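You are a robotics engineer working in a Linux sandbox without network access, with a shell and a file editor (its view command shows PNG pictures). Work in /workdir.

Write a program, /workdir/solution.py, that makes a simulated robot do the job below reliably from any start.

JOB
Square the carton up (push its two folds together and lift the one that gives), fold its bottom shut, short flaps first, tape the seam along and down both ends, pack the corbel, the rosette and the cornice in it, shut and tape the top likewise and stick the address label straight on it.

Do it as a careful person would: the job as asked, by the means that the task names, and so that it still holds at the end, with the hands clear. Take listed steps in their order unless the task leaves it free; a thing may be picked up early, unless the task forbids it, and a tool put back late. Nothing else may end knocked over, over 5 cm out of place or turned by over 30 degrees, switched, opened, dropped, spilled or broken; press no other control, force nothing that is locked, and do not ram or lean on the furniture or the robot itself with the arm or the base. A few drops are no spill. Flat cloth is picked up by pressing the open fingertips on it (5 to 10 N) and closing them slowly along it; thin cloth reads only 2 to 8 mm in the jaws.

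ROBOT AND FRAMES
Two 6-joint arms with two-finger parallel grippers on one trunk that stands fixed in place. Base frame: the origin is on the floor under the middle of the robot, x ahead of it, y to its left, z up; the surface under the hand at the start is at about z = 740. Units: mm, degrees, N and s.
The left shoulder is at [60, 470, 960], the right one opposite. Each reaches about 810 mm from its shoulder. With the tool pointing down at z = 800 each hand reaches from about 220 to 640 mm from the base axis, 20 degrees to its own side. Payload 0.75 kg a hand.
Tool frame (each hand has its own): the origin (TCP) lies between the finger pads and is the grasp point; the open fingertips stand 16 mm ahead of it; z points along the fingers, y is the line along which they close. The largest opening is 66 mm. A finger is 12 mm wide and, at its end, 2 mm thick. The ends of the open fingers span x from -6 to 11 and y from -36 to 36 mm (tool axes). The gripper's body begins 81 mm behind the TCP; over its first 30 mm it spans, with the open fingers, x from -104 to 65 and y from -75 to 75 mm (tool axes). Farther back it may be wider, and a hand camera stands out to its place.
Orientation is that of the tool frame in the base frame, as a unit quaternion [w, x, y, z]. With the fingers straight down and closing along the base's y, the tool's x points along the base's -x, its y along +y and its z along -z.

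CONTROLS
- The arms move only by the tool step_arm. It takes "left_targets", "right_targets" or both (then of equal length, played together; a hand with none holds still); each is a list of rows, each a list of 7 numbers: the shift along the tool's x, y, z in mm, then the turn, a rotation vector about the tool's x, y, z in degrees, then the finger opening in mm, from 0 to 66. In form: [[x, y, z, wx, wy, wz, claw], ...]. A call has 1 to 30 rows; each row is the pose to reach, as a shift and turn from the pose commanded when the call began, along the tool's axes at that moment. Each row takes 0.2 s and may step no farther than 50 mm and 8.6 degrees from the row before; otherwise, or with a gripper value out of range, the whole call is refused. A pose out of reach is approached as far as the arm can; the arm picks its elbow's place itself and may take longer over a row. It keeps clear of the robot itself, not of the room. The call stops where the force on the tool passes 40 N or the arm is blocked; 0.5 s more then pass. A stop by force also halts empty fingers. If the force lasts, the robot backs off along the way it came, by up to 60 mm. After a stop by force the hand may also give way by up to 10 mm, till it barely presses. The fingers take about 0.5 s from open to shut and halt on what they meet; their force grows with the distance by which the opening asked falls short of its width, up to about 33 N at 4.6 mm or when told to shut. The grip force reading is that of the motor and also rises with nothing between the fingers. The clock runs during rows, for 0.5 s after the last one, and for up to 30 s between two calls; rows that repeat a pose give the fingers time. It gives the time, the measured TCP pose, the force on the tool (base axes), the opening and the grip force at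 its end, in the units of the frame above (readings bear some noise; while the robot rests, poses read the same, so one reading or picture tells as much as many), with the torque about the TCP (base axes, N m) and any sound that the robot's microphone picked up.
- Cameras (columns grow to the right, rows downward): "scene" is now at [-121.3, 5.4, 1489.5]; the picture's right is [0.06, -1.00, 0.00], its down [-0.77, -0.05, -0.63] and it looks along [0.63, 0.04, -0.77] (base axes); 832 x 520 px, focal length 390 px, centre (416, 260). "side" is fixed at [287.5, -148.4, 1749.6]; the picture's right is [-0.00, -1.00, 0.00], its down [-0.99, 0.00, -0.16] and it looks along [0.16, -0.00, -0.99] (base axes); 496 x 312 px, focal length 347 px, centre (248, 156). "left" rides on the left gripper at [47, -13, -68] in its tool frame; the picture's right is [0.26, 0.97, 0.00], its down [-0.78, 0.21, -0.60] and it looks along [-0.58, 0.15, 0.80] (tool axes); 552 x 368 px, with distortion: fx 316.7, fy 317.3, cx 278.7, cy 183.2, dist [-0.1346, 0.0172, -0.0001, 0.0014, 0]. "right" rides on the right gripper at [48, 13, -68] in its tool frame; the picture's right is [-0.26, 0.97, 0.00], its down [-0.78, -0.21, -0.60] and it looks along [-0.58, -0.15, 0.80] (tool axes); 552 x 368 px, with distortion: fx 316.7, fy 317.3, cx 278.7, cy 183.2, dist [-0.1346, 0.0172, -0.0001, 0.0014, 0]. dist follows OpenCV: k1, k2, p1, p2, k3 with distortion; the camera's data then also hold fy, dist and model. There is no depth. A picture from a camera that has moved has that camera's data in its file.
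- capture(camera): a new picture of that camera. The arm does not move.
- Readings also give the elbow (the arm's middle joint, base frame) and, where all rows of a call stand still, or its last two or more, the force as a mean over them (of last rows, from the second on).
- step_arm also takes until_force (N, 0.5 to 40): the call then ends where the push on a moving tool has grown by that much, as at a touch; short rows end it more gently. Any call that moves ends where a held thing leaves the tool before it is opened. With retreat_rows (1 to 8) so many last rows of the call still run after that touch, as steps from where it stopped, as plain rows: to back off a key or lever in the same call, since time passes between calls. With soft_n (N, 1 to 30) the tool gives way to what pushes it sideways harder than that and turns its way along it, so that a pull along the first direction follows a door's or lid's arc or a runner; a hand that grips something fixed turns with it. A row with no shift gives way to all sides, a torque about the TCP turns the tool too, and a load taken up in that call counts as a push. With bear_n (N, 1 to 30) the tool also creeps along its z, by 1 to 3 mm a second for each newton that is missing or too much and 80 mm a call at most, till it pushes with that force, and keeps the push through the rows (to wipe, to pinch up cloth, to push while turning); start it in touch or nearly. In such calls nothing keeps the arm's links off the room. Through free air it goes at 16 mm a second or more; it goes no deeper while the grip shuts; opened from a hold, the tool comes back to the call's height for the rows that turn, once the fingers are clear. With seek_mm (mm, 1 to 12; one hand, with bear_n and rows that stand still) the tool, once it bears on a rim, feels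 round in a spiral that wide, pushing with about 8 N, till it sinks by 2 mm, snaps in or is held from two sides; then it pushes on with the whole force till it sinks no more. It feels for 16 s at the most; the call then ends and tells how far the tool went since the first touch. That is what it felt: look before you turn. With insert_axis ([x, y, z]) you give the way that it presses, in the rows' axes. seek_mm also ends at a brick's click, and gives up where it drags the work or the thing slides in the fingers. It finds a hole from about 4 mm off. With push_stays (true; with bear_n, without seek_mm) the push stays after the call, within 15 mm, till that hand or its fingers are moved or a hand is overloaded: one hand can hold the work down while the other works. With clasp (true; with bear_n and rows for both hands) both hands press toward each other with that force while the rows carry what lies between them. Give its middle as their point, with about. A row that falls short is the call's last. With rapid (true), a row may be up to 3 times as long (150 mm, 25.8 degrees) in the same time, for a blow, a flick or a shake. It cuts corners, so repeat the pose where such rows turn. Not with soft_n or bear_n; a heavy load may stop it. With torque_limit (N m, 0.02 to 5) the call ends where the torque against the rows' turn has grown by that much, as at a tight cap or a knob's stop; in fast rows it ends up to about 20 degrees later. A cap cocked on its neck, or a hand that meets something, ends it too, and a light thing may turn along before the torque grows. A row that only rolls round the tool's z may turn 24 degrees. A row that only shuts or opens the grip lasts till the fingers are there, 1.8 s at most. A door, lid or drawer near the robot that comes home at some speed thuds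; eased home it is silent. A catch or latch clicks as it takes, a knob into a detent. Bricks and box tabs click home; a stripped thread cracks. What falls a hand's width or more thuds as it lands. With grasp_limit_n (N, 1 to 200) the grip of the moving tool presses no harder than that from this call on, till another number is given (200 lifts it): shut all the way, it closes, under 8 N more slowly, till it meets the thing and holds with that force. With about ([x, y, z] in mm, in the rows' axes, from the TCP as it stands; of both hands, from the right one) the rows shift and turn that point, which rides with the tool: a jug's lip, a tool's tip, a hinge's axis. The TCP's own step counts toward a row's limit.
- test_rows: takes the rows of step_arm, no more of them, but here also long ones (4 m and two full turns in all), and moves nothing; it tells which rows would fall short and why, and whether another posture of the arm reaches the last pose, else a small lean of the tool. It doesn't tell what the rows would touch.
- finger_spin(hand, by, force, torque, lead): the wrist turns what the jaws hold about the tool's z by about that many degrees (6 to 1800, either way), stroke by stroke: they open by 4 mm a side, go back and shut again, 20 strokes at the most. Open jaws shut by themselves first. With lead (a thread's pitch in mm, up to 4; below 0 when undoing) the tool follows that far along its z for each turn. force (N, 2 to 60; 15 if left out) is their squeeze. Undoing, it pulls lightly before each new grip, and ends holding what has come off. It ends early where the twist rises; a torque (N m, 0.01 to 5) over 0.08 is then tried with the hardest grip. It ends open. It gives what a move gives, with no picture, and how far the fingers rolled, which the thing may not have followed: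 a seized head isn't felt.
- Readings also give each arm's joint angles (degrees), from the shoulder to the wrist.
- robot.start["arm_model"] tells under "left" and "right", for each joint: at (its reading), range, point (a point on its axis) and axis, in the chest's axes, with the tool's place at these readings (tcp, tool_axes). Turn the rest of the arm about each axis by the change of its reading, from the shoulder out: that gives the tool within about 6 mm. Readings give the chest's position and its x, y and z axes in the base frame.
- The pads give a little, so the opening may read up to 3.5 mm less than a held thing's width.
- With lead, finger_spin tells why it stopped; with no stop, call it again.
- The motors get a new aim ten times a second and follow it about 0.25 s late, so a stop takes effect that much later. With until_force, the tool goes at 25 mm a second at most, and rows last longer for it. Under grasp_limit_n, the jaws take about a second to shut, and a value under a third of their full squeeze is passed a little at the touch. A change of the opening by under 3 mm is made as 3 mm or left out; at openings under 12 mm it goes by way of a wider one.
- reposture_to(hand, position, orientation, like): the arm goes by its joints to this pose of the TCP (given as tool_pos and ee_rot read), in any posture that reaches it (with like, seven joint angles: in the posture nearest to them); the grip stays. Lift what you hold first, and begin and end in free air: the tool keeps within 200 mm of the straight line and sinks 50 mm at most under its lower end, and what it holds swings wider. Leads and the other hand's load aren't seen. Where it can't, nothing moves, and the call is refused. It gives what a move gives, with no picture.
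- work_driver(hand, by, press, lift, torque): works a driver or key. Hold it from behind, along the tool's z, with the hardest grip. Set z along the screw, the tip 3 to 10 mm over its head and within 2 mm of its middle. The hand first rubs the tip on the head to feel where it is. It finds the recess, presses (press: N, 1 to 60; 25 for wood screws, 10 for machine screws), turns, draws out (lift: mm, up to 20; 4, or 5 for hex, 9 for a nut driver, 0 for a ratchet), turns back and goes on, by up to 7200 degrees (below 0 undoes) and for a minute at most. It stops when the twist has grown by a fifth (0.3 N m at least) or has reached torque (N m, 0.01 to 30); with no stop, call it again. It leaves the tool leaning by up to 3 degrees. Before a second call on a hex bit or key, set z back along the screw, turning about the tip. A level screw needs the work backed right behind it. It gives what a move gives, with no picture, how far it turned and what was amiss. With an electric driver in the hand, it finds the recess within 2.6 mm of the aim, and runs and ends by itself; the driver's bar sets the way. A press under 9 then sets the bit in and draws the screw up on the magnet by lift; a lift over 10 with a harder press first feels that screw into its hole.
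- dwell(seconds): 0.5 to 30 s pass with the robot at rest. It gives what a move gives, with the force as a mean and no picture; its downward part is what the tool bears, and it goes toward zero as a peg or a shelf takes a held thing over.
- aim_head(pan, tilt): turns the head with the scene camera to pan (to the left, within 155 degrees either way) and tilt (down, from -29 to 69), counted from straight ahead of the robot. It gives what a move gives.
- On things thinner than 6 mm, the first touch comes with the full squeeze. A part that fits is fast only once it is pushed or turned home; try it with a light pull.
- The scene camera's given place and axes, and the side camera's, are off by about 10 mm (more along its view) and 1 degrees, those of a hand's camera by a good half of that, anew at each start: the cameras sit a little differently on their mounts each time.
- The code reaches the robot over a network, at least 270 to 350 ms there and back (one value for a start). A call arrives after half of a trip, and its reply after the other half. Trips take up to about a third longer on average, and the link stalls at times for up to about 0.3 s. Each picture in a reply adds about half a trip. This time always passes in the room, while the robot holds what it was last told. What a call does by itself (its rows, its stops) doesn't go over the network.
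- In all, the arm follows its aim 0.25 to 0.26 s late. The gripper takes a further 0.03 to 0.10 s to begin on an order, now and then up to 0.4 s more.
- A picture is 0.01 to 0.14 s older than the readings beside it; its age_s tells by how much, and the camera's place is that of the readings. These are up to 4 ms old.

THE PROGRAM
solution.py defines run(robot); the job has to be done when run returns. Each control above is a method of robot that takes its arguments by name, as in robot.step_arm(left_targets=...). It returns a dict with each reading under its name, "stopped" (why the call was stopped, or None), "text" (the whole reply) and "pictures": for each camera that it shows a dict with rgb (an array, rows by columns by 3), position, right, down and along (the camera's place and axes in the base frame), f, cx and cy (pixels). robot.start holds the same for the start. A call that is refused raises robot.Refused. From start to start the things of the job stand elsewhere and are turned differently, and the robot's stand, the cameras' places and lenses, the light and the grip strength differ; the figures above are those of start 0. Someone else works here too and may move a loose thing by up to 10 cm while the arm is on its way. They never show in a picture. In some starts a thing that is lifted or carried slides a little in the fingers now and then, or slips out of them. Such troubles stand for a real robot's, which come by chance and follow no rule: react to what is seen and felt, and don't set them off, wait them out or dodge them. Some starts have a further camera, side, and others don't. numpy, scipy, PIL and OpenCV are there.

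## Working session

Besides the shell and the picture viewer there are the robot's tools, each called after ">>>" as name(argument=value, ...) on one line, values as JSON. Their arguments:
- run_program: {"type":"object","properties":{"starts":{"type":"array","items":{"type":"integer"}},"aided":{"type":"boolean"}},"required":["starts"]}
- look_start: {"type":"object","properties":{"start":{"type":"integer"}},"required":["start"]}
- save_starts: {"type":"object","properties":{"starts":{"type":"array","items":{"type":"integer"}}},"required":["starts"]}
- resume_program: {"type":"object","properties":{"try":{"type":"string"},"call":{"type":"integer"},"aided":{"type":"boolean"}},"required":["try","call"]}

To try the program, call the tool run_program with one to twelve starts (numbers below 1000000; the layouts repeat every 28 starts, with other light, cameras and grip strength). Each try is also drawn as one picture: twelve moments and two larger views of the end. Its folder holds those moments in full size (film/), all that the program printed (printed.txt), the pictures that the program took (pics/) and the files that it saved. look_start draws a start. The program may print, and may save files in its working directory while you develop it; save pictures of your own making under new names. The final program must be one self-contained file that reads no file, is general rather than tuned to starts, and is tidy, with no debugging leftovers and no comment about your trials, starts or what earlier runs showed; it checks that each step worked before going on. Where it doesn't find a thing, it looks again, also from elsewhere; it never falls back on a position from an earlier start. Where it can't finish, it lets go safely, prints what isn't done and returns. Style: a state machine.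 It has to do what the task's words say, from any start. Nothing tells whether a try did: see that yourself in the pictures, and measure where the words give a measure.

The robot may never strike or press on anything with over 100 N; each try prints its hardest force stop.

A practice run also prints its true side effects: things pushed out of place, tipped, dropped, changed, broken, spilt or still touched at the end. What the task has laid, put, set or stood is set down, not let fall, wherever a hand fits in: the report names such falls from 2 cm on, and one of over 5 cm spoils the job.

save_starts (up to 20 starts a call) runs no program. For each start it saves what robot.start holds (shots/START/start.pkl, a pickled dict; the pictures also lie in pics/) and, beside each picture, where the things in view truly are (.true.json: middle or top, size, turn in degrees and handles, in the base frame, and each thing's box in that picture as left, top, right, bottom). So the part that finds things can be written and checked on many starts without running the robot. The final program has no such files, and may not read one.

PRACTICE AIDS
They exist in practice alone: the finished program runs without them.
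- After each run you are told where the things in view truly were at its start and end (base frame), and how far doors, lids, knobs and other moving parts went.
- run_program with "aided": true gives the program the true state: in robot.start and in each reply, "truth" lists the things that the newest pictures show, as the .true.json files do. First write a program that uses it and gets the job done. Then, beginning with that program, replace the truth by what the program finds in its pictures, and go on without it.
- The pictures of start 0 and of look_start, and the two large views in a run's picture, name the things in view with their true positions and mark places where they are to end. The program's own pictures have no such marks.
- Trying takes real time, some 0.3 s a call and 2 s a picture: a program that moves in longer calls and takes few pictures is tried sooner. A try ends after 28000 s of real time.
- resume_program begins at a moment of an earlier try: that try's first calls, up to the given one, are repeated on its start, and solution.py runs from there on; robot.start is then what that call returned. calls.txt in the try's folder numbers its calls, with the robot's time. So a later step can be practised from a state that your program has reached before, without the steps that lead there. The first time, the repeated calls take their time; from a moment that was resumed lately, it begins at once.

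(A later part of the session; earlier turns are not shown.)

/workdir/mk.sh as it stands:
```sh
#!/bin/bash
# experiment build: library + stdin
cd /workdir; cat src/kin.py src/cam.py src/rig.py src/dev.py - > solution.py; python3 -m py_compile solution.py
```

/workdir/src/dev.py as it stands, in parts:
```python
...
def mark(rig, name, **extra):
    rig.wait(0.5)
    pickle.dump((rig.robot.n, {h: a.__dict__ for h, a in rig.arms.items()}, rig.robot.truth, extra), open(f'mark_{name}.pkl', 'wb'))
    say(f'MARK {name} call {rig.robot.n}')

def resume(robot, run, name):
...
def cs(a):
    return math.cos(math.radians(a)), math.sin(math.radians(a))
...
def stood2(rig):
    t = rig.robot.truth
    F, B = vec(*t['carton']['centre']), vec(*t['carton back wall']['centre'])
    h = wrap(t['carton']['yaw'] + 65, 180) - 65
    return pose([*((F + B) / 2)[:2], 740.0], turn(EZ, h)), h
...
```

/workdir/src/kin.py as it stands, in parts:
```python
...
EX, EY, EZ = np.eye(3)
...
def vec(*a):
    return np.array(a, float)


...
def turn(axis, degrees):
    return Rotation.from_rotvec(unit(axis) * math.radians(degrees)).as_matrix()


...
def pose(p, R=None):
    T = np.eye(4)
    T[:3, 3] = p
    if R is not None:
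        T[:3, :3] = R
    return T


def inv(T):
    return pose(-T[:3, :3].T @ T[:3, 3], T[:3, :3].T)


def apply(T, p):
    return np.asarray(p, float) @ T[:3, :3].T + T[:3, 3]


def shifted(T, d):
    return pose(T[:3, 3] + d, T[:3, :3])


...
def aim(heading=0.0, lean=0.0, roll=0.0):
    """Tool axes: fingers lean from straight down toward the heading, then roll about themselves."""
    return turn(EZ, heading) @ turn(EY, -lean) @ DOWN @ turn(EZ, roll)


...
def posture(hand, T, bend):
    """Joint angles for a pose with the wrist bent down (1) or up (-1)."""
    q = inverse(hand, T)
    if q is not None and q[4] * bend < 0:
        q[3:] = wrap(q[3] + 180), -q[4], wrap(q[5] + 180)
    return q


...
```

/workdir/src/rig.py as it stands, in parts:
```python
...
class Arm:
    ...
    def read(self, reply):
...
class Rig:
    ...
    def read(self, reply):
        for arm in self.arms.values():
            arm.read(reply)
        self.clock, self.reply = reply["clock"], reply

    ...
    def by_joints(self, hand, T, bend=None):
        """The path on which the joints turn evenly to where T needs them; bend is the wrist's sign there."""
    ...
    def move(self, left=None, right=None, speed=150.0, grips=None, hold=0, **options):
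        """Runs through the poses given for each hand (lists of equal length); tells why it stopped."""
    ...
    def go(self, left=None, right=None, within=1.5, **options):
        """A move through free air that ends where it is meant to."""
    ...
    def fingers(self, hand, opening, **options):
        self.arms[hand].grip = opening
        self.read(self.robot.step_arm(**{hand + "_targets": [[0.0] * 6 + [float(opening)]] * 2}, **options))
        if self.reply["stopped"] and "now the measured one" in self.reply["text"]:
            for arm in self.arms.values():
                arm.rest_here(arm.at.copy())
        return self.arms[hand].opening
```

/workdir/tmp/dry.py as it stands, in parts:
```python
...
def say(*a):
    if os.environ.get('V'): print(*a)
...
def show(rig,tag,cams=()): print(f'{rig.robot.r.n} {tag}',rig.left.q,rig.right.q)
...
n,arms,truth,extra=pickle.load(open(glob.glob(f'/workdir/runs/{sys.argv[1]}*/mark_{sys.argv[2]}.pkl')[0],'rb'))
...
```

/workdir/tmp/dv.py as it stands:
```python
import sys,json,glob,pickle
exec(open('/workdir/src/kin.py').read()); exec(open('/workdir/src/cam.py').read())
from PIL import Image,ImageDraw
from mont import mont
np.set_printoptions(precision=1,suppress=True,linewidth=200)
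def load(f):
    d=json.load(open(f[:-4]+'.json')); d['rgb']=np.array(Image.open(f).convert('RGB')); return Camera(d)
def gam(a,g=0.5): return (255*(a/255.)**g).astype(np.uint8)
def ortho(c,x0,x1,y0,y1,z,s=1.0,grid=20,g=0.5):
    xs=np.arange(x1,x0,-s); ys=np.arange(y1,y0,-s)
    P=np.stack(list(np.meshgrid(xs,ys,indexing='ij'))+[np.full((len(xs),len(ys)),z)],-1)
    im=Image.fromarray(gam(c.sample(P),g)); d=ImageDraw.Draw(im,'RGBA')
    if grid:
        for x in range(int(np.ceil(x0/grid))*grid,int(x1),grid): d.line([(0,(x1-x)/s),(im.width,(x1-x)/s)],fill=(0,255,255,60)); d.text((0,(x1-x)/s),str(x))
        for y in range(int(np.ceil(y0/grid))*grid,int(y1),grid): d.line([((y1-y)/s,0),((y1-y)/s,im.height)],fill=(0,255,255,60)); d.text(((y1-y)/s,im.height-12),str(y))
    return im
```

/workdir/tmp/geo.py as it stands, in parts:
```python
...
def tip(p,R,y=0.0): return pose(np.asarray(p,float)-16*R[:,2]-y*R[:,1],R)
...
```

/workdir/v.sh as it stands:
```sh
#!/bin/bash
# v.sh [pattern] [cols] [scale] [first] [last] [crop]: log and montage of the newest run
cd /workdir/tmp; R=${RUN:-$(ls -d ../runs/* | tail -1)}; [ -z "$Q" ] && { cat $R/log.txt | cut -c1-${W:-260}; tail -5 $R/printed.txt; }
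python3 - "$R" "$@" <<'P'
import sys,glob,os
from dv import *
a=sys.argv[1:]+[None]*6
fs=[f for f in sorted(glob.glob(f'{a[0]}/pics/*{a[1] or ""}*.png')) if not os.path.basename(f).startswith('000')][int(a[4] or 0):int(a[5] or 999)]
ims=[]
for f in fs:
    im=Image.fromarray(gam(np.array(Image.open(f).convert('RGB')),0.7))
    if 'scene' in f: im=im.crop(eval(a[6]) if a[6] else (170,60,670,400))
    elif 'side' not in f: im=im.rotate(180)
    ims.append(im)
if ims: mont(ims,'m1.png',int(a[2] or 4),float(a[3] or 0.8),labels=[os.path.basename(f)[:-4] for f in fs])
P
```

>>> resume_program(try="runs/039_start15", call=237, aided=true)

```text
start 15: the program ran to its end; ended at 429 s after 25 calls; force stops 0; side effects: sample carton front bottom is still touched; carton taper is still touched; picture: runs/041_start15/film.png
truly, at the start (base frame, mm): corbel middle [631.0, -51.0, 765.0], turned -94.0 degrees; carton inside top [398.0, -140.0, 818.0], turned -90.0 degrees; rosette middle [560.0, 111.0, 751.0], turned -10.0 degrees; cornice middle [644.0, -221.0, 757.0], turned -154.0 degrees; address label middle [635.0, -365.0, 815.0], turned -90.0 degrees; mould stock middle [485.0, 760.0, 811.0], turned -90.0 degrees; mould slipper middle [405.0, 560.0, 800.0], turned -90.0 degrees; zinc cornice profile middle [485.0, 820.0, 794.0], turned -90.0 degrees; carton back bottom flap middle [354.0, -290.0, 751.0], turned to 0.0 degrees (shut 90.0, open 0.0); carton back wall middle [440.0, -290.0, 751.0], turned to 178.0 degrees (shut 90.0, open 0.0); packing piece middle [420.0, 880.0, 805.0], turned -90.0 degrees; carton back top flap middle [526.0, -290.0, 751.0], turned to 0.0 degrees (shut 90.0, open 0.0); red tape gun middle [449.0, -521.0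, 769.0], turned 2.0 degrees; carton front bottom flap middle [354.0, -140.0, 742.0], turned to 0.0 degrees (shut 90.0, open 0.0); red pillar middle [455.0, 360.0, 784.0], turned -90.0 degrees; carton left bottom flap middle [358.0, -110.0, 748.0], turned to 0.0 degrees (shut 90.0, open 0.0)
truly, at the end (base frame, mm): carton middle [433.0, -74.0, 864.0], turned 138.0 degrees; corbel middle [631.0, -51.0, 765.0], turned -94.0 degrees; carton inside top [382.0, -131.0, 906.0], turned 138.0 degrees; rosette middle [560.0, 111.0, 751.0], turned -10.0 degrees; cornice middle [644.0, -221.0, 757.0], turned -154.0 degrees; address label middle [635.0, -365.0, 815.0], turned -90.0 degrees; carton right bottom flap middle [327.0, -85.0, 907.0], turned to 91.2 degrees (shut 90.0, open 0.0); carton front bottom flap middle [407.0, -103.0, 912.0], turned to 90.4 degrees (shut 90.0, open 0.0); red tape gun middle [522.0, -257.0, 1136.0], turned 137.0 degrees; carton right wall middle [300.0, -58.0, 864.0], turned to 87.5 degrees (shut 90.0, open 0.0); carton back bottom flap middle [352.0, -156.0, 912.0], turned to 90.1 degrees (shut 90.0, open 0.0); carton left bottom flap middle [432.0, -174.0, 906.0], turned to 93.7 degrees (shut 90.0, open 0.0); carton back wall middle [326.0, -185.0, 864.0], turned to 92.5 degrees (shut 90.0, open 0.0); carton right top flap middle [300.0, -58.0, 781.0], turned to -0.0 degrees (shut 90.0, open 0.0); carton front top flap middle [433.0, -74.0, 777.0], turned to -1.3 degrees (shut 90.0, open 0.0); carton back top flap middle [327.0, -184.0, 778.0], turned to 2.1 degrees (shut 90.0, open 0.0)
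truly, parts that move: carton back bottom flap turns from 90 (shut) to 0 (open) degrees: 0 at the start, 0 to 90.4 on the way, 90.1 at the end; carton back wall turns from 90 (shut) to 0 (open) degrees: 178 at the start, 92.4 to 178 on the way, 92.5 at the end; carton back top flap turns from 90 (shut) to 0 (open) degrees: 0 at the start, 0 to 2.2 on the way, 2.1 at the end; carton front bottom flap turns from 90 (shut) to 0 (open) degrees: 0 at the start, 0 to 90.4 on the way, 90.4 at the end; carton left bottom flap turns from 90 (shut) to 0 (open) degrees: 0 at the start, 0 to 93.7 on the way, 93.7 at the end; carton right bottom flap turns from 90 (shut) to 0 (open) degrees: 91.2 at the start, 91.2 to 91.3 on the way, 91.2 at the end; carton right wall turns from 90 (shut) to 0 (open) degrees: 87.6 at the start, 87.5 to 87.6 on the way, 87.5 at the end; carton right top flap turns from 90 (shut) to 0 (open) degrees: -0 at the start, -0 to -0 on the way, -0 at the end
```

```bash
cd /workdir && ./v.sh scene 4 2 0 99 "(300,170,520,350)"
```

```text
[ 379.5 -129.5  740. ] -42.0
    239 heard: rip, rip, rip, rip
#240 top: c[433, -74, 864] y138.0 t90 L=88? B=92 R=88 b[94 91 90 90 ] t[0? -0 -1 2 ]  | l e[-2 -2  5] F[-6  6 36] r e[ -5  -1 -11] F[  0 -10   1]
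   roller [-86.1  -4.6 185.7] read [-94.5  -3.6 177.2] psi 38 axis [-0.03, -1.0, 0.02] slip [-3.8 -0.8  0.6] op 22.6 M [0.03, -0.43, 0.2]
#242 off: c[433, -74, 864] y138.0 t90 L=88? B=92 R=88 b[94 91 90 90 ] t[0? -0 -1 2 ]  | l e[-2 -2  5] F[-6  6 37] r e[ -7  -2 -10] F[  2 -14  -7]
   roller [-141.9   -5.1  175.3] read [-136.7   -3.3  172.9] psi 44 axis [-0.05, -1.0, 0.0] slip [-0.1 -1.2 -2.4] op 21.6 M [0.06, 0.51, 0.2]
#244 by: c[433, -74, 864] y138.0 t90 L=88? B=92 R=88 b[94 91 90 90 ] t[0? -0 -1 2 ]  | l e[-2 -3  5] F[-5  4 37] r e[-4 -1  1] F[  2 -14  -6]
   roller [-142.    -4.1  167.1] read [-136.9   -1.9  165.5] psi 52 axis [-0.03, -1.0, -0.02] slip [ 0.4 -1.  -1.8] op 21.6 M [0.01, 0.54, 0.24]
    245 heard: rip
#246 wall: c[433, -74, 864] y138.0 t90 L=88? B=92 R=88 b[94 91 90 90 ] t[0? -0 -1 2 ]  | l e[-2 -3  5] F[-4  4 36] r e[13 -9 -3] F[-5 21 -4]
   roller [-121.7   -2.7  157.4] read [-103.1   -2.5  170.2] psi 50 axis [-0.06, -1.0, -0.02] slip [ 5.1 -0.6 -5.5] op 22.9 M [-0.09, 1.07, -0.07]
    247 heard: rip
#248 down: c[433, -74, 864] y138.0 t90 L=88? B=92 R=88 b[94 91 90 90 ] t[0? -0 -1 2 ]  | l e[-2 -3  5] F[-5  5 36] r e[ 15 -10   2] F[-5  3 -1]
   roller [-122.    -2.9  140.4] read [-101.7   -2.5  155.1] psi 49 axis [-0.06, -1.0, -0.02] slip [ 5.7 -0.6 -5.8] op 22.9 M [-0.14, 0.96, -0.32]
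    249 heard: rip
#250 down: c[433, -74, 864] y138.0 t90 L=88? B=92 R=88 b[94 91 90 90 ] t[0? -0 -1 2 ]  | l e[-2 -3  5] F[-3  3 36] r e[ 15 -11   2] F[-4  4  0]
   roller [-122.4   -2.3  118.8] read [-101.2   -3.   133.8] psi 48 axis [-0.08, -1.0, -0.03] slip [ 5.  -0.7 -6.7] op 22.9 M [-0.1, 1.1, -0.31]
#252 down: c[433, -74, 864] y138.0 t90 L=88? B=92 R=88 b[94 91 90 90 ] t[0? -0 -1 2 ]  | l e[-2 -3  5] F[-3  5 37] r e[ 15 -11   1] F[-5  4  0]
   roller [-122.    -2.2  102.4] read [-100.8   -2.5  116.6] psi 49 axis [-0.06, -1.0, -0.02] slip [ 5.6 -0.4 -5.6] op 22.9 M [-0.12, 0.97, -0.27]
    254 heard: snap
#255 up: c[433, -74, 864] y138.0 t90 L=88? B=92 R=88 b[94 91 90 90 ] t[0? -0 -1 2 ]  | l e[-2 -3  5] F[-3  3 37] r e[-5  0  0] F[-1  4 -8]
   roller [-189.2    1.   185.4] read [-177.1   -2.8  184. ] psi 15 axis [0.03, -1.0, -0.02] slip [ 3.8  1.4 -1.5] op 22.1 M [-0.02, 0.01, -0.15]
#257 cut: c[433, -74, 864] y138.0 t90 L=88? B=92 R=88 b[94 91 90 90 ] t[0? -0 -1 2 ]  | l e[-2 -3  5] F[-1  3 37] r e[-5 -2  2] F[ 2  3 -8]
   roller [-150.4   -4.1  288.3] read [-144.6   -4.6  286.8] psi -3 axis [0.04, -1.0, -0.02] slip [3.4 0.9 0.2] op 21.6 M [0.21, 0.08, 0.02]
#261 away: c[433, -74, 864] y138.0 t90 L=88? B=92 R=88 b[94 91 90 90 ] t[0? -0 -1 2 ]  | l e[-2 -3  5] F[-2  2 37] r e[-1  1  0] F[12  2  4]
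   roller [ 93.3   5.7 283.9] read [ 98.4  -0.5 285. ] psi -22 axis [-0.05, -1.0, -0.0] slip [-0.6  1.3 -3. ] op 21.6 M [-0.11, -0.07, 0.07]
MARK taped call 262
```

View /workdir/tmp/m1.png

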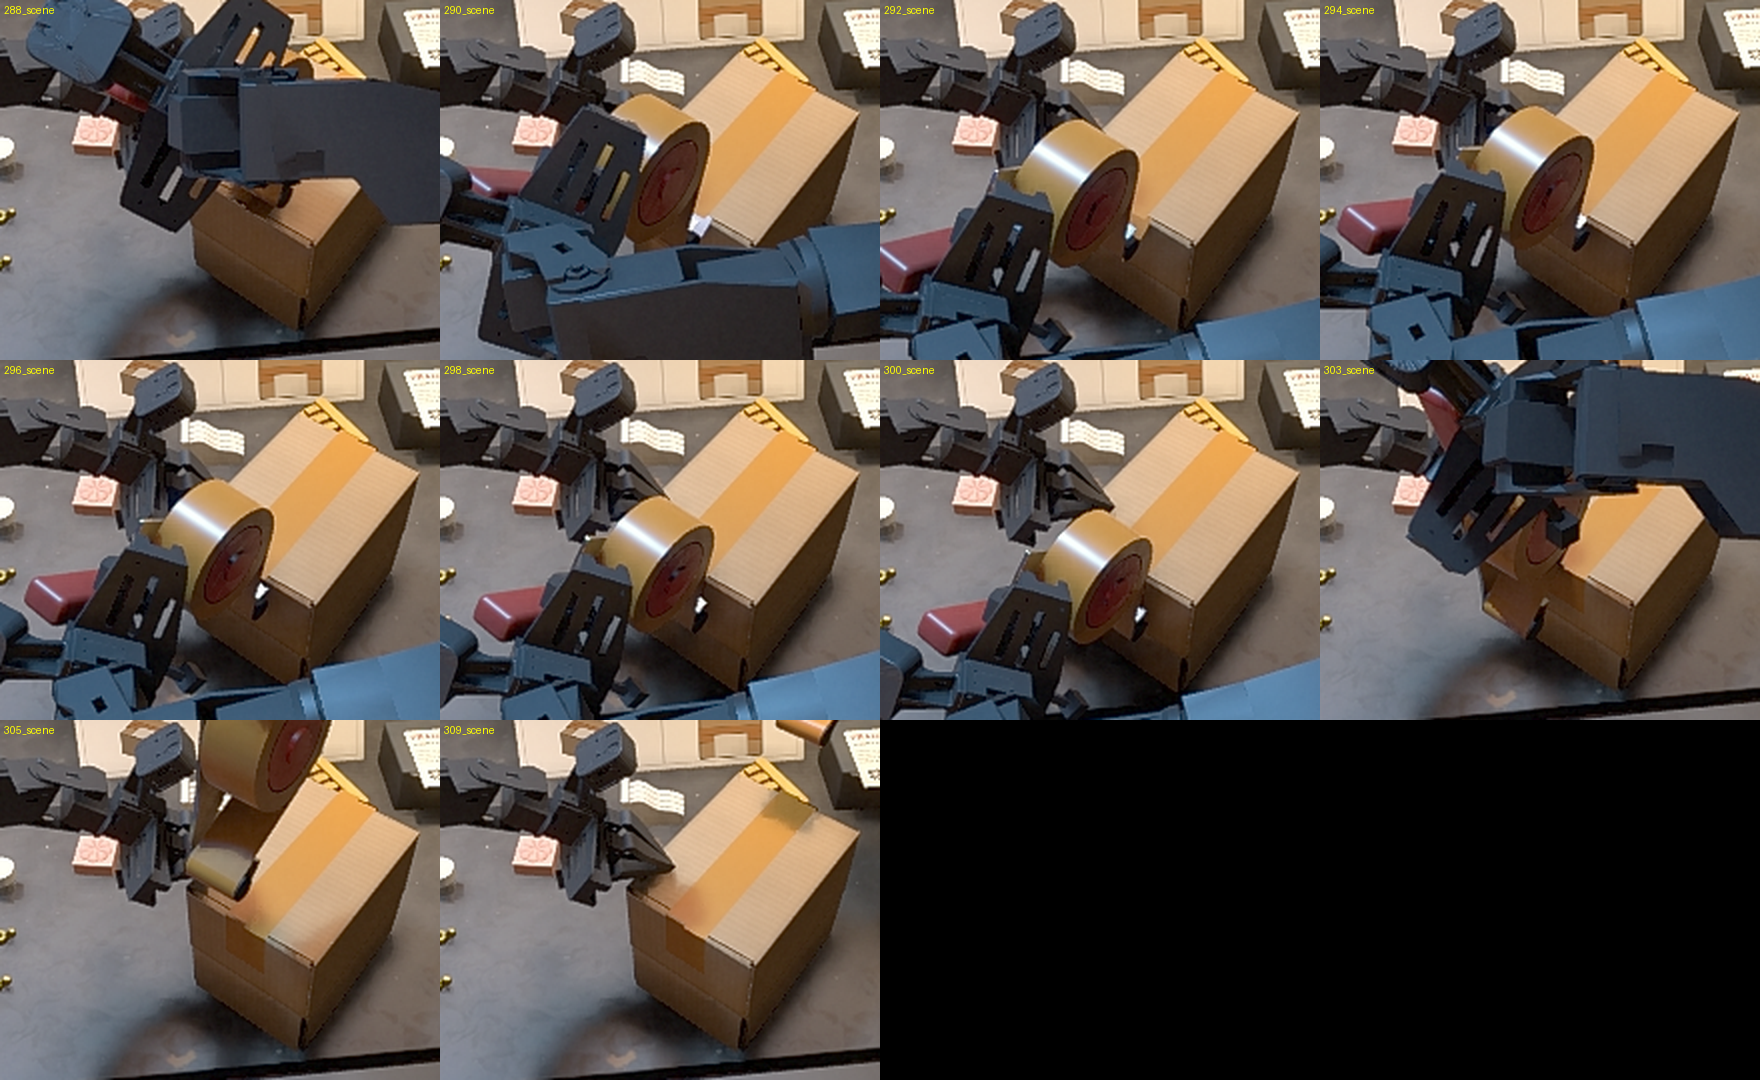

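```bash
cd /workdir
cat > tmp/k1.py <<'E'
from geo import *
def hands(c,h,lean,roll,ll=None):
    K=pose(c,turn(EZ,h))
    return tip(apply(K,vec(-108,0,0)),aim(h,ll or lean,roll)), tip(apply(K,vec(108,0,0)),aim(h+180,lean,-roll))
for c,h,lean in (((378,-128,852),-42,40),((378,-128,852),-42,50),((378,-128,930),-70,50),((378,-128,950),-90,50),((378,-128,950),-90,70),((378,-128,950),-90,90),((400,-60,950),-90,90),((400,-60,950),-100,90),((400,-100,803),-90,55),((400,-100,803),-65,55),((378,-128,803),-42,50)):
    for roll in (0,):
        A,B=hands(vec(*c),h,lean,roll)
        print(c,h,lean,roll,posture('left',A,1),posture('right',B,1))
E
cd tmp && python3 k1.py
```

```text
(378, -128, 852) -42 40 0 [ 73.  31.  93. -46.  27.  67.] [  19.   45.   67.   34.   90. -126.]
(378, -128, 852) -42 50 0 [ 75.  31. 100. -82.  25. 103.] [  17.   50.   63.   41.   97. -127.]
(378, -128, 930) -70 50 0 [ 57.  19. 103.  48.  14. -56.] [  12.   20.  100.   51.   77. -119.]
(378, -128, 950) -90 50 0 [ 46.  25.  89.  55.  41. -80.] [  12.    3.  121.   59.   60. -111.]
(378, -128, 950) -90 70 0 [  42.   26.  100.   98.   45. -122.] [   6.   11.  126.   80.   72. -134.]
(378, -128, 950) -90 90 0 [  41.   35.  104.  123.   64. -146.] [   3.   23.  128.   93.   88. -151.]
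(400, -60, 950) -90 90 0 [  31.   32.  109.  115.   71. -145.] [  14.   26.  121.  102.   82. -148.]
(400, -60, 950) -100 90 0 [  28.   38.   96.  103.   77. -135.] [  18.   21.  132.  115.   78. -156.]
(400, -100, 803) -90 55 0 [  40.   41.   97.   90.   39. -125.] [  14.   30.  120.   82.   53. -144.]
(400, -100, 803) -65 55 0 [  55.   34.  113.  158.   23. -165.] [  14.   45.   88.   57.   74. -132.]
(378, -128, 803) -42 50 0 [ 75.  37. 101. -96.  24. 119.] [  17.   55.   63.   41.   93. -131.]
```

```bash
cd /workdir && cp tmp/run.py tmp/run041.py && cat > tmp/run.py <<'E'
def run(robot):
    rig,x=resume(robot,'041','taped'); L,R=rig.left,rig.right
    dry=type(robot).__name__=='Fake'; K,h=stood2(rig); G=x['G']; T=x['T']; Z=175; say(K[:3,3],h)
    def kv(*a): return K[:3,:3]@vec(*a)
    L.push=vec(0,0,0); rig.move(shifted(L.want,vec(0,0,30)),speed=60)
    R.point=np.zeros(3)
    Gw=T@inv(pose(vec(-192,32,-5),aim(180,0,0))); a=Gw[:3,0]
    def arc(d):
        c,s=cs(d); v=vec(-210,33,18); p=vec(13,0,-29)+vec(v[0]*c+v[2]*s,v[1],-v[0]*s+v[2]*c)
        return Gw@pose(p,aim(180,0,0))
    rig.go(right=rig.by_joints('right',shifted(arc(48),vec(0,0,50))))
    show(rig,'over'); say(rig.robot.truth['red tape gun'])
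    for d in (48,30,15):
        rig.move(right=arc(d),speed=70); show(rig,'arc'); say(rig.robot.truth['red tape gun'])
    R.load=0; rig.move(right=[arc(7),arc(0.5)],speed=50); rig.fingers('right',56); rig.go(right=shifted(R.want,vec(0,0,120)),grips={'right':56}); show(rig,'back'); say(rig.robot.truth['red tape gun'])
    def hands(c,h,lean,roll=0,half=108):
        F=pose(c,turn(EZ,h)); half+=5*cs(lean)[0]
        return tip(apply(F,vec(-half,0,0)),aim(h,lean,roll)), tip(apply(F,vec(half,0,0)),aim(h+180,lean,-roll))
    c=K[:3,3]+vec(0,0,115)
    A,B=hands(c+vec(0,0,90),h,35,0,140)
    rig.go(rig.by_joints('left',A),rig.by_joints('right',B),grips={'left':30,'right':30})
    rig.go(*hands(c,h,35,0,128)); show(rig,'by',('scene','left','right'))
    mark(rig,'by',K=K,h=h)
    def carry(path,F=7,speed=80):
        P=[hands(*p) for p in path]; d=turn(EZ,path[-1][1])[:,0]
        L.push,R.push=F*d,-F*d
        return rig.move([p[0] for p in P],[p[1] for p in P],speed=speed)
    carry([(c,h,35)],speed=30); show(rig,'clasp')
    top=vec(390,-110,950)
    carry([(c+vec(0,0,40),h,35)]); show(rig,'lift')
    c1=c+vec(0,0,40)
    for u in (0.5,1): carry([(c1+(top-c1)*w,h+(-90-h)*w,35) for w in np.linspace(u-0.4,u,5)]); show(rig,'yaw')
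    carry([(top,-90,l) for l in (45,55,65,75,90)]); show(rig,'level')
    for u in (90,180): carry([(top,-90,90,-r) for r in np.linspace(u-80,u,9)],speed=130); show(rig,'roll')
    carry([(top,-90,l,-180) for l in (80,70,55)]); show(rig,'tilt')
    low=vec(390,-110,802)
    carry([(low,-90,55,-180)]); show(rig,'down')
    L.push=R.push=vec(0,0,0); rig.move(*hands(low,-90,55,-180,135),speed=60); show(rig,'free')
    rig.go(*hands(low+vec(0,0,130),-90,55,-180,150)); show(rig,'up')
    mark(rig,'upright')
E
./mk.sh < tmp/run.py && python3 tmp/dry.py 041 taped | tail -40
```

```text
3 over [ 47.6  27.9  87.4  64.8  38.5 -87.6] [ -9.1  14.2  91.   -0.   74.9 168.9]
4 arc [ 47.6  27.9  87.4  64.8  38.5 -87.6] [ -9.1  17.3  96.4  -0.   66.3 168.9]
5 arc [ 47.6  27.9  87.4  64.8  38.5 -87.6] [-10.4  14.5 111.3  -0.   54.3 167.6]
6 arc [ 47.6  27.9  87.4  64.8  38.5 -87.6] [-11.3  17.1 119.5  -0.   43.5 166.7]
9 back [ 47.6  27.9  87.4  64.8  38.5 -87.6] [-11.8   6.7 118.2  -0.   55.1 166.2]
13 by [ 73.2  28.5  94.5 -35.3  30.9  57.6] [  18.4   44.8   64.5   29.9   89.8 -124.9]
15 clasp [ 71.9  31.3  89.5 -32.5  32.2  53.6] [  20.2   42.7   68.5   30.5   87.4 -124.3]
16 lift [ 71.9  27.6  87.2 -28.2  37.3  48.3] [  20.2   39.9   65.7   30.5   92.3 -121.4]
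17 yaw [ 58.6  20.9  92.4   8.1  32.  -12.9] [  17.8   21.5   91.7   36.3   74.7 -108.6]
18 yaw [ 46.3  26.3  78.4  30.   52.6 -57.5] [ 20.7   4.1 111.2  39.4  57.8 -88.9]
19 level [  37.9   34.3  104.1  120.1   66.  -144.9] [   6.3   24.5  124.9   95.3   86.8 -149.5]
20 roll [ 37.9  34.3 104.1 120.1  66.  -54.9] [  6.3  24.5 124.9  95.3  86.8 -59.5]
21 roll [ 37.9  34.3 104.1 120.1  66.   35.1] [  6.3  24.5 124.9  95.3  86.8  30.5]
22 tilt [41.6 23.4 93.9 67.  41.8 86.7] [ 12.4   6.9 119.3  65.8  61.4  64.1]
23 down [41.6 40.5 97.6 92.  37.9 54.6] [ 12.4  29.4 123.2  82.2  53.9  33.9]
24 free [ 38.8  38.4 102.3  93.   39.7  50.6] [  7.8  29.  124.2  78.9  55.8  32.7]
25 up [ 37.2  20.8 102.2  72.   43.3  76.9] [  5.3   8.1 121.9  64.4  64.8  57.5]
time 70
```

>>> resume_program(try="runs/041_start15", call=262, aided=true)

```text
start 15: the program ran to its end; ended at 525 s after 55 calls; force stops 4, the hardest at 44 N; side effects: none; picture: runs/042_start15/film.png
truly, at the start (base frame, mm): corbel middle [631.0, -51.0, 765.0], turned -94.0 degrees; carton inside top [398.0, -140.0, 818.0], turned -90.0 degrees; rosette middle [560.0, 111.0, 751.0], turned -10.0 degrees; cornice middle [644.0, -221.0, 757.0], turned -154.0 degrees; address label middle [635.0, -365.0, 815.0], turned -90.0 degrees; mould stock middle [485.0, 760.0, 811.0], turned -90.0 degrees; mould slipper middle [405.0, 560.0, 800.0], turned -90.0 degrees; zinc cornice profile middle [485.0, 820.0, 794.0], turned -90.0 degrees; carton back bottom flap middle [354.0, -290.0, 751.0], turned to 0.0 degrees (shut 90.0, open 0.0); carton back wall middle [440.0, -290.0, 751.0], turned to 178.0 degrees (shut 90.0, open 0.0); packing piece middle [420.0, 880.0, 805.0], turned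 -90.0 degrees; carton back top flap middle [526.0, -290.0, 751.0], turned to 0.0 degrees (shut 90.0, open 0.0); red tape gun middle [449.0, -521.0, 769.0], turned 2.0 degrees; carton front bottom flap middle [354.0, -140.0, 742.0], turned to 0.0 degrees (shut 90.0, open 0.0); red pillar middle [455.0, 360.0, 784.0], turned -90.0 degrees; carton left bottom flap middle [358.0, -110.0, 748.0], turned to 0.0 degrees (shut 90.0, open 0.0)
truly, at the end (base frame, mm): carton middle [417.0, -83.0, 864.0], turned 129.0 degrees; corbel middle [631.0, -51.0, 765.0], turned -94.0 degrees; carton inside top [357.0, -131.0, 906.0], turned 129.0 degrees; rosette middle [560.0, 111.0, 751.0], turned -10.0 degrees; cornice middle [644.0, -221.0, 757.0], turned -154.0 degrees; address label middle [635.0, -365.0, 815.0], turned -90.0 degrees; carton left bottom flap middle [399.0, -181.0, 907.0], turned to 91.1 degrees (shut 90.0, open 0.0); carton left wall middle [422.0, -212.0, 864.0], turned to 87.5 degrees (shut 90.0, open 0.0); carton back bottom flap middle [323.0, -150.0, 912.0], turned to 90.1 degrees (shut 90.0, open 0.0); carton right bottom flap middle [311.0, -75.0, 908.0], turned to 90.3 degrees (shut 90.0, open 0.0); carton back wall middle [293.0, -174.0, 864.0], turned to 92.5 degrees (shut 90.0, open 0.0); carton right wall middle [289.0, -45.0, 864.0], turned to 87.5 degrees (shut 90.0, open 0.0); carton front bottom flap middle [387.0, -107.0, 912.0], turned to 90.3 degrees (shut 90.0, open 0.0); carton left top flap middle [422.0, -211.0, 781.0], turned to 0.6 degrees (shut 90.0, open 0.0); carton back top flap middle [297.0, -171.0, 778.0], turned to 5.8 degrees (shut 90.0, open 0.0); carton right top flap middle [289.0, -44.0, 781.0], turned to -0.0 degrees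 (shut 90.0, open 0.0)
truly, parts that move: carton back bottom flap turns from 90 (shut) to 0 (open) degrees: 0 at the start, 0 to 90.4 on the way, 90.1 at the end; carton back wall turns from 90 (shut) to 0 (open) degrees: 178 at the start, 92.4 to 178 on the way, 92.5 at the end; carton back top flap turns from 90 (shut) to 0 (open) degrees: 0 at the start, 0 to 16.3 on the way, 5.8 at the end; carton front bottom flap turns from 90 (shut) to 0 (open) degrees: 0 at the start, 0 to 90.4 on the way, 90.3 at the end; carton left bottom flap turns from 90 (shut) to 0 (open) degrees: 0 at the start, 0 to 93.7 on the way, 91.1 at the end; carton right bottom flap turns from 90 (shut) to 0 (open) degrees: 91.2 at the start, 90.3 to 91.3 on the way, 90.3 at the end; carton right wall turns from 90 (shut) to 0 (open) degrees: 87.6 at the start, 87.5 to 87.6 on the way, 87.5 at the end; carton right top flap turns from 90 (shut) to 0 (open) degrees: -0 at the start, -0 to -0 on the way, -0 at the end
```

```bash
cd /workdir && W=200 ./v.sh scene 5 1 0 99 "(280,100,680,360)"
```

```text
[ 379.5 -129.5  740. ] -42.0
#267 over: c[433, -74, 864] y138.0 t90 L=88? B=92 R=88 b[94 91 90 90 ] t[0? -0 -1 2 ]  | l e[ 0 -3  3] F[ 1 -2 -4] r e[-1 -1  0] F[ 6 -2 -8]
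{'name': 'red tape gun', 'centre': [522.0, -520.0, 921.0], 'size': [307.0, 125.0, 58.0], 'yaw': 0.0, 'tilt': 48, 'foot_top_z': [785.0, 1056.0], 'handles': [[460.0, -537.0, 991.0]], 'n': 267}
#269 arc: c[433, -74, 864] y138.0 t90 L=88? B=92 R=88 b[94 91 90 90 ] t[0? -0 -1 2 ]  | l e[ 0 -3  4] F[ 2 -2 -4] r e[-1  2  0] F[-1 -2  0]
{'name': 'red tape gun', 'centre': [522.0, -517.0, 870.0], 'size': [307.0, 125.0, 58.0], 'yaw': 0.0, 'tilt': 49, 'foot_top_z': [734.0, 1005.0], 'handles': [[460.0, -534.0, 940.0]], 'n': 269}
#271 arc: c[433, -74, 864] y138.0 t90 L=88? B=92 R=88 b[94 91 90 90 ] t[0? -0 -1 2 ]  | l e[ 0 -3  5] F[ 0 -1 -3] r e[3 3 2] F[10 -2 -4]
{'name': 'red tape gun', 'centre': [486.0, -518.0, 839.0], 'size': [307.0, 125.0, 58.0], 'yaw': 1.0, 'tilt': 31, 'foot_top_z': [734.0, 944.0], 'handles': [[406.0, -536.0, 887.0]], 'n': 271}
#273 arc: c[433, -74, 864] y138.0 t90 L=88? B=92 R=88 b[94 91 90 90 ] t[0? -0 -1 2 ]  | l e[ 0 -3  5] F[ 2 -2 -3] r e[ 3  3 -1] F[2 1 2]
{'name': 'red tape gun', 'centre': [464.0, -518.0, 803.0], 'size': [307.0, 125.0, 58.0], 'yaw': 1.0, 'tilt': 14, 'foot_top_z': [737.0, 869.0], 'handles': [[373.0, -537.0, 826.0]], 'n': 273}
#279 back: c[433, -74, 864] y138.0 t90 L=88? B=92 R=88 b[94 91 90 90 ] t[0? -0 -1 2 ]  | l e[ 0 -3  7] F[ 1 -2 -2] r e[-1 -1 -1] F[ 2 -1  3]
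{'name': 'red tape gun', 'centre': [452.0, -517.0, 769.0], 'size': [307.0, 125.0, 58.0], 'yaw': 1.0, 'tilt': 0, 'foot_top_z': [740.0, 798.0], 'handles': [[359.0, -537.0, 769.0]], 'n': 279}
   STOP 287 ['stopped in row 2 (left hand): the force on the tool passed its limit at 43 N (the readings are from after the stop); the commanded pose is now the measured one']
#290 by: c[400, -50, 864] y156.0 t90 L=88 B=92 R=88 b[93 91 90 90 ] t[0 -0 -3? 4 ]  | l e[0 0 0] F[-1  5  2] r e[0 0 0] F[-4 -1  0]
MARK by call 291
   STOP 292 ['stopped in row 10 (left hand): the force on the tool passed its limit at 40 N (the readings are from after the stop); the commanded pose is now the measured one']
#293 clasp: c[402, -77, 864] y153.0 t91 L=88 B=92 R=88 b[92 91 90 90 ] t[0 -0 -3? 15 ]  | l e[0 0 0] F[ 1 -5  2] r e[0 0 0] F[-7 -4  0]
#295 lift: c[409, -71, 864] y149.0 t90 L=88 B=92 R=88 b[92 91 90 90 ] t[0 -0 -3? 4 ]  | l e[-13 -15  13] F[-7  2  8] r e[-1  5 -1] F[ 6 -3 -4]
#297 yaw: c[433, -81, 864] y128.0 t90 L=88 B=92 R=88 b[92 90 90 90 ] t[0 -0 -2? 4 ]  | l e[ 0 -5  0] F[ 0 -1 -7] r e[-12  22   5] F[12  4 -2]
#299 yaw: c[433, -81, 864] y128.0 t90 L=88 B=92 R=88 b[92 90 90 90 ] t[0 -0 -2 4? ]  | l e[-15 -13  -5] F[-9 10 -1] r e[-6 15  9] F[10  3  0]
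#301 level: c[433, -81, 864] y128.0 t90 L=88 B=92 R=88 b[92 90 90 90 ] t[0 -0 -2 4? ]  | l e[-17  -9 -10] F[ 1 -2  4] r e[-9 13  2] F[1 1 3]
#303 roll: c[426, -83, 864] y127.0 t90 L=88 B=92 R=88 b[92 90 90 90 ] t[0 -0 -2 4? ]  | l e[-17  -7 -12] F[1 0 0] r e[-9 11  1] F[1 0 2]
#305 roll: c[425, -84, 864] y126.0 t90 L=88 B=92 R=88 b[92 90 90 90 ] t[0 -0 -2 4? ]  | l e[-17  -7 -13] F[-2  3  1] r e[-9 11  1] F[-1  0  2]
#307 tilt: c[425, -84, 864] y126.0 t90 L=88 B=92 R=88 b[92 90 90 90 ] t[0 -0 -2 4? ]  | l e[-12 -12  -3] F[ 2  0 -6] r e[-7 14  7] F[ 1 -1 -4]
   STOP 308 ['stopped in row 8 (right hand): the force on the tool passed its limit at 44 N (the readings are from after the stop); the commanded pose is now the measured one']
#309 down: c[411, -88, 864] y129.0 t90 L=88 B=92 R=88 b[92 90 90 90 ] t[1 -0 -4 4? ]  | l e[0 0 0] F[-1  2 -6] r e[0 0 0] F[-1  0  4]
   STOP 310 ['stopped in row 6 (right hand): the force on the tool passed its limit at 41 N (the readings are from after the stop); the commanded pose is now the measured one']
#311 free: c[412, -87, 864] y129.0 t90 L=88 B=92 R=88 b[91 90 90 90 ] t[1 -0 -3 4? ]  | l e[0 0 0] F[ 0  1 -4] r e[0 0 0] F[1 0 2]
#316 up: c[417, -83, 864] y129.0 t90 L=88 B=92 R=88 b[91 90 90 90 ] t[1 -0 -3? 6 ]  | l e[2 1 2] F[ 2 -1 -5] r e[ 0 -1  2] F[ 9  0 -3]
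MARK upright call 317
```

View /workdir/tmp/m1.png

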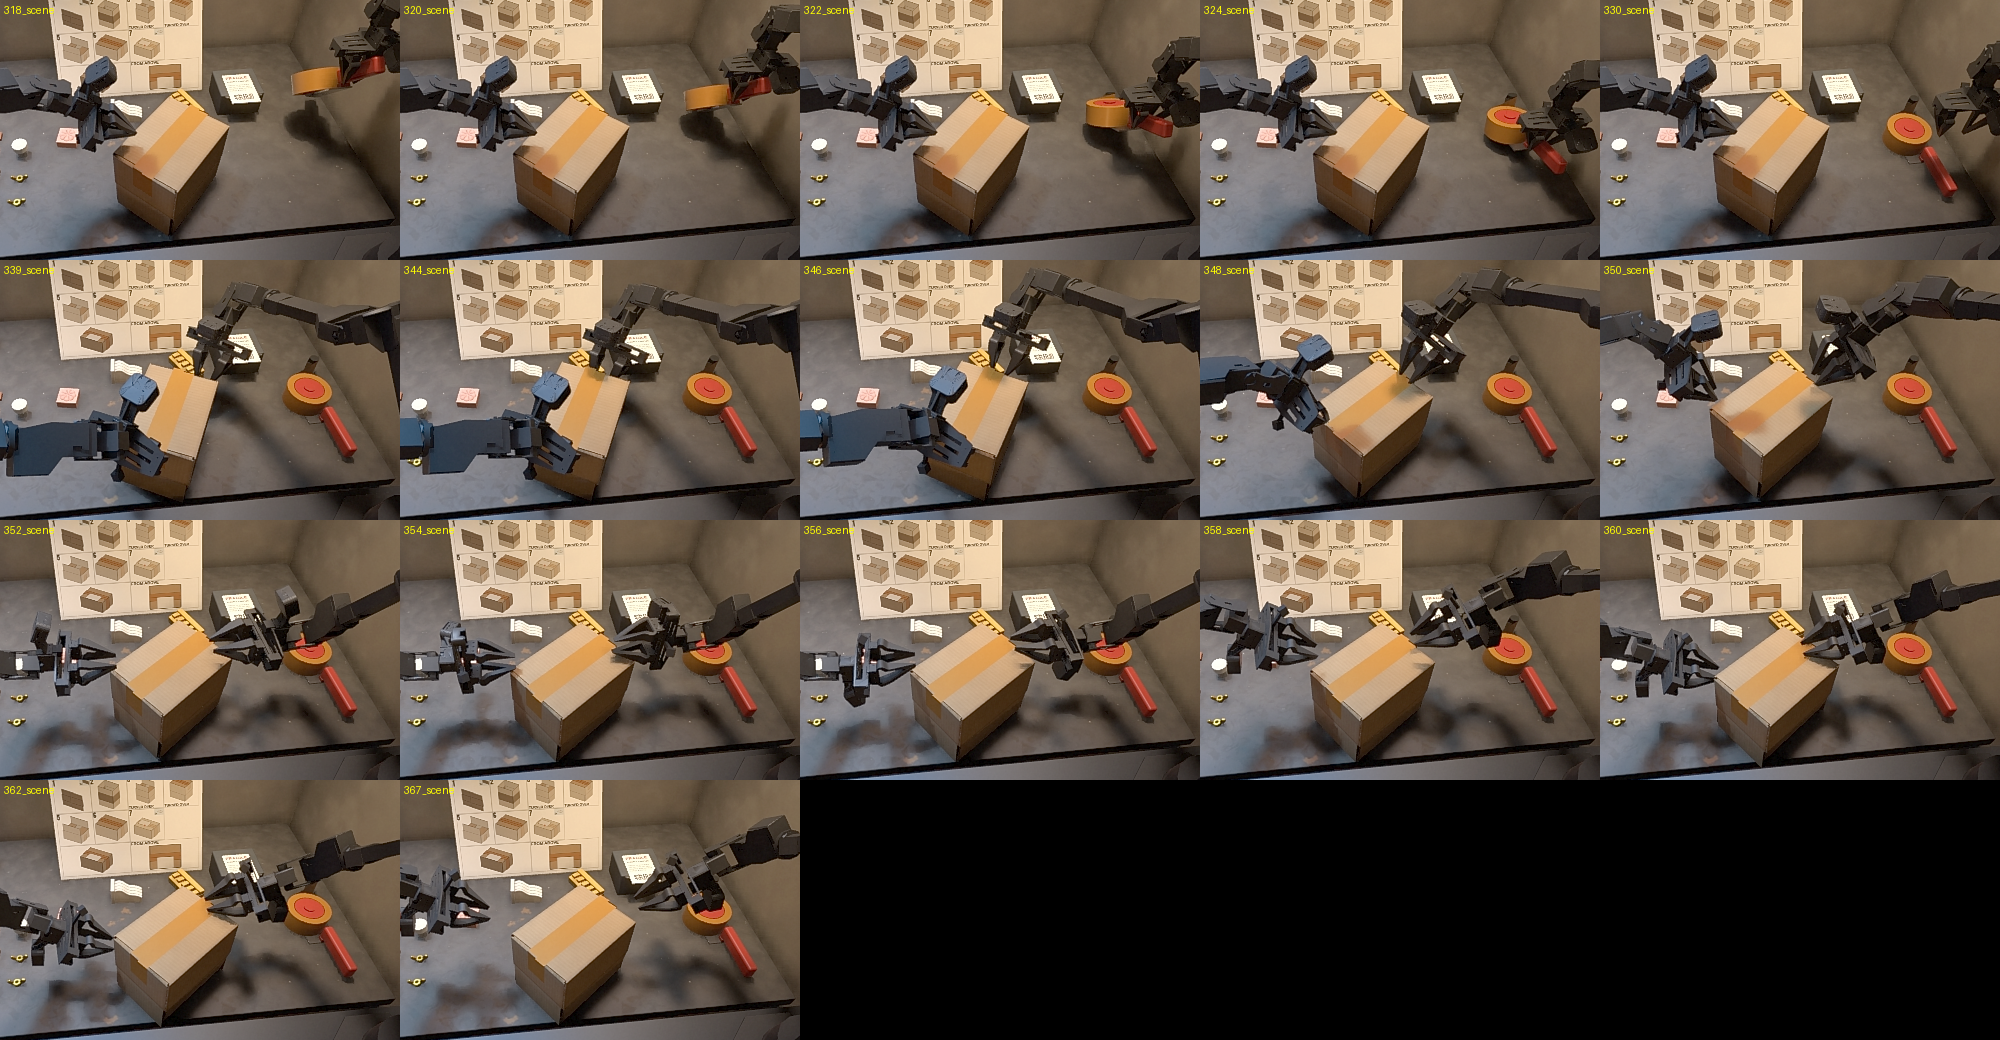

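```bash
cd /workdir && python3 - <<'E'
s=open('tmp/run.py').read()
s=s.replace("rig.move(shifted(L.want,vec(0,0,30)),speed=60)","rig.move(shifted(L.want,vec(0,0,100)),speed=100)")
s=s.replace("""    show(rig,'over'); say(rig.robot.truth['red tape gun'])
    for d in (48,30,15):
        rig.move(right=arc(d),speed=70); show(rig,'arc'); say(rig.robot.truth['red tape gun'])
""","    rig.move(right=[arc(d) for d in (48,40,30,22,15)],speed=70)\n")
s=s.replace("A,B=hands(c+vec(0,0,90),h,35,0,140)","A,B=hands(c+vec(0,0,150),h,35,0,135)")
open('tmp/run.py','w').write(s)
E
./mk.sh < tmp/run.py
```

```text
(no output)
```

>>> resume_program(try="runs/041_start15", call=262, aided=true)

```text
start 15: the program ran to its end; ended at 524 s after 51 calls; force stops 2, the hardest at 42 N; side effects: none; picture: runs/043_start15/film.png
truly, at the start (base frame, mm): corbel middle [631.0, -51.0, 765.0], turned -94.0 degrees; carton inside top [398.0, -140.0, 818.0], turned -90.0 degrees; rosette middle [560.0, 111.0, 751.0], turned -10.0 degrees; cornice middle [644.0, -221.0, 757.0], turned -154.0 degrees; address label middle [635.0, -365.0, 815.0], turned -90.0 degrees; mould stock middle [485.0, 760.0, 811.0], turned -90.0 degrees; mould slipper middle [405.0, 560.0, 800.0], turned -90.0 degrees; zinc cornice profile middle [485.0, 820.0, 794.0], turned -90.0 degrees; carton back bottom flap middle [354.0, -290.0, 751.0], turned to 0.0 degrees (shut 90.0, open 0.0); carton back wall middle [440.0, -290.0, 751.0], turned to 178.0 degrees (shut 90.0, open 0.0); packing piece middle [420.0, 880.0, 805.0], turned -90.0 degrees; carton back top flap middle [526.0, -290.0, 751.0], turned to 0.0 degrees (shut 90.0, open 0.0); red tape gun middle [449.0, -521.0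, 769.0], turned 2.0 degrees; carton front bottom flap middle [354.0, -140.0, 742.0], turned to 0.0 degrees (shut 90.0, open 0.0); red pillar middle [455.0, 360.0, 784.0], turned -90.0 degrees; carton left bottom flap middle [358.0, -110.0, 748.0], turned to 0.0 degrees (shut 90.0, open 0.0)
truly, at the end (base frame, mm): carton middle [433.0, -58.0, 864.0], turned 131.0 degrees; corbel middle [631.0, -51.0, 765.0], turned -94.0 degrees; carton inside top [375.0, -109.0, 906.0], turned 131.0 degrees; rosette middle [560.0, 111.0, 751.0], turned -10.0 degrees; cornice middle [644.0, -221.0, 757.0], turned -154.0 degrees; address label middle [635.0, -365.0, 815.0], turned -90.0 degrees; carton left bottom flap middle [419.0, -157.0, 907.0], turned to 92.4 degrees (shut 90.0, open 0.0); carton left wall middle [443.0, -187.0, 864.0], turned to 87.5 degrees (shut 90.0, open 0.0); carton right bottom flap middle [327.0, -55.0, 908.0], turned to 90.7 degrees (shut 90.0, open 0.0); carton right wall middle [303.0, -25.0, 864.0], turned to 87.5 degrees (shut 90.0, open 0.0); carton front bottom flap middle [404.0, -83.0, 912.0], turned to 90.4 degrees (shut 90.0, open 0.0); carton back bottom flap middle [342.0, -129.0, 912.0], turned to 90.1 degrees (shut 90.0, open 0.0); carton back wall middle [313.0, -154.0, 864.0], turned to 92.5 degrees (shut 90.0, open 0.0); carton left top flap middle [443.0, -187.0, 782.0], turned to 0.0 degrees (shut 90.0, open 0.0); carton right top flap middle [303.0, -25.0, 782.0], turned to -0.0 degrees (shut 90.0, open 0.0); carton front top flap middle [433.0, -59.0, 778.0], turned to 0.6 degrees (shut 90.0, open 0.0)
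truly, parts that move: carton back bottom flap turns from 90 (shut) to 0 (open) degrees: 0 at the start, 0 to 90.1 on the way, 90.1 at the end; carton back wall turns from 90 (shut) to 0 (open) degrees: 178 at the start, 92.5 to 178 on the way, 92.5 at the end; carton back top flap turns from 90 (shut) to 0 (open) degrees: 0 at the start, 0 to 2.1 on the way, 0.9 at the end; carton front bottom flap turns from 90 (shut) to 0 (open) degrees: 0 at the start, 0 to 90.4 on the way, 90.4 at the end; carton left bottom flap turns from 90 (shut) to 0 (open) degrees: 0 at the start, 0 to 93.7 on the way, 92.4 at the end; carton right bottom flap turns from 90 (shut) to 0 (open) degrees: 91.2 at the start, 90.7 to 91.2 on the way, 90.7 at the end; carton right wall turns from 90 (shut) to 0 (open) degrees: 87.5 at the start, 87.5 to 87.5 on the way, 87.5 at the end; carton right top flap turns from 90 (shut) to 0 (open) degrees: -0 at the start, -0 to -0 on the way, -0 at the end
```

```bash
cd /workdir && W=200 ./v.sh scene 5 1 0 99 "(280,100,680,360)"
```

```text
[ 379.5 -129.5  740. ] -42.0
#273 back: c[433, -74, 864] y138.0 t90 L=88? B=92 R=88 b[94 91 90 90 ] t[0? -0 -1 2 ]  | l e[ 1 -2  7] F[ 2 -2 -2] r e[ 0  1 -1] F[ 4  0 -2]
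{'name': 'red tape gun', 'centre': [452.0, -517.0, 769.0], 'size': [307.0, 125.0, 58.0], 'yaw': 1.0, 'tilt': 0, 'foot_top_z': [740.0, 798.0], 'handles': [[359.0, -536.0, 769.0]], 'n': 273}
#286 by: c[433, -74, 864] y138.0 t90 L=88 B=92 R=88 b[94 91 90 90 ] t[0 -0 -1? 2 ]  | l e[ 1 -1  1] F[ 0  2 -6] r e[0 0 1] F[ 2  1 -5]
MARK by call 287
#289 clasp: c[433, -71, 864] y140.0 t90 L=88 B=92 R=88 b[94 91 90 90 ] t[0 -0 -1? 1 ]  | l e[ 0 -4  4] F[-11  20   2] r e[0 0 1] F[20 -1 -2]
#291 lift: c[433, -71, 864] y140.0 t90 L=88 B=92 R=88 b[93 91 90 90 ] t[0 -0 -1? 1 ]  | l e[-1 -3 -1] F[-6  5 -8] r e[0 0 2] F[ 8 -5 -6]
#293 yaw: c[436, -61, 864] y129.0 t90 L=88 B=92 R=88 b[93 91 90 90 ] t[0 -0 -1? 1 ]  | l e[ 2 -8  7] F[ 0 -1 -6] r e[-13  23   4] F[11  3 -2]
#295 yaw: c[436, -61, 864] y129.0 t90 L=88 B=92 R=88 b[93 91 90 90 ] t[0 -0 -0 1? ]  | l e[-14 -16   7] F[-9  9 -1] r e[-7 14  6] F[9 2 0]
#297 level: c[436, -61, 864] y129.0 t90 L=88 B=92 R=88 b[93 91 90 90 ] t[0 -0 -0 1? ]  | l e[-15 -11   3] F[ 0 -2  5] r e[-10  12   1] F[-2  0  3]
#299 roll: c[436, -61, 864] y130.0 t90 L=88 B=92 R=88 b[93 91 90 90 ] t[0 -0 -0 1? ]  | l e[-15 -11   0] F[-4  3  5] r e[-11  12   0] F[-2 -1  1]
#301 roll: c[432, -59, 864] y131.0 t90 L=88 B=92 R=88 b[93 91 90 90 ] t[0 -0 -0 1? ]  | l e[-15 -10  -1] F[ 3 -2  1] r e[-11  12   0] F[1 1 1]
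#303 tilt: c[432, -59, 864] y131.0 t90 L=88 B=92 R=88 b[93 91 90 90 ] t[0 -0 -0 1? ]  | l e[-12 -13   6] F[ 1  0 -6] r e[-7 13  7] F[ 2 -1 -5]
   STOP 304 ['stopped in row 7 (right hand): the force on the tool passed its limit at 41 N (the readings are from after the stop); the commanded pose is now the measured one']
#305 down: c[432, -59, 864] y131.0 t90 L=88 B=92 R=88 b[93 91 90 90 ] t[0 -0 -0 1? ]  | l e[0 0 0] F[-1  0  1] r e[0 0 0] F[0 1 2]
   STOP 306 ['stopped in row 6 (right hand): the force on the tool passed its limit at 42 N (the readings are from after the stop); the commanded pose is now the measured one']
#307 free: c[433, -58, 864] y131.0 t90 L=88 B=92 R=88 b[93 91 90 90 ] t[0 -0 1 1? ]  | l e[0 0 0] F[-1  2  1] r e[0 0 0] F[2 0 1]
#312 up: c[433, -58, 864] y131.0 t90 L=88 B=92 R=88 b[92 91 90 90 ] t[0 -0 1 1? ]  | l e[0 0 1] F[ 1 -1 -6] r e[-1 -1 -1] F[ 8  1 -4]
MARK upright call 313
```

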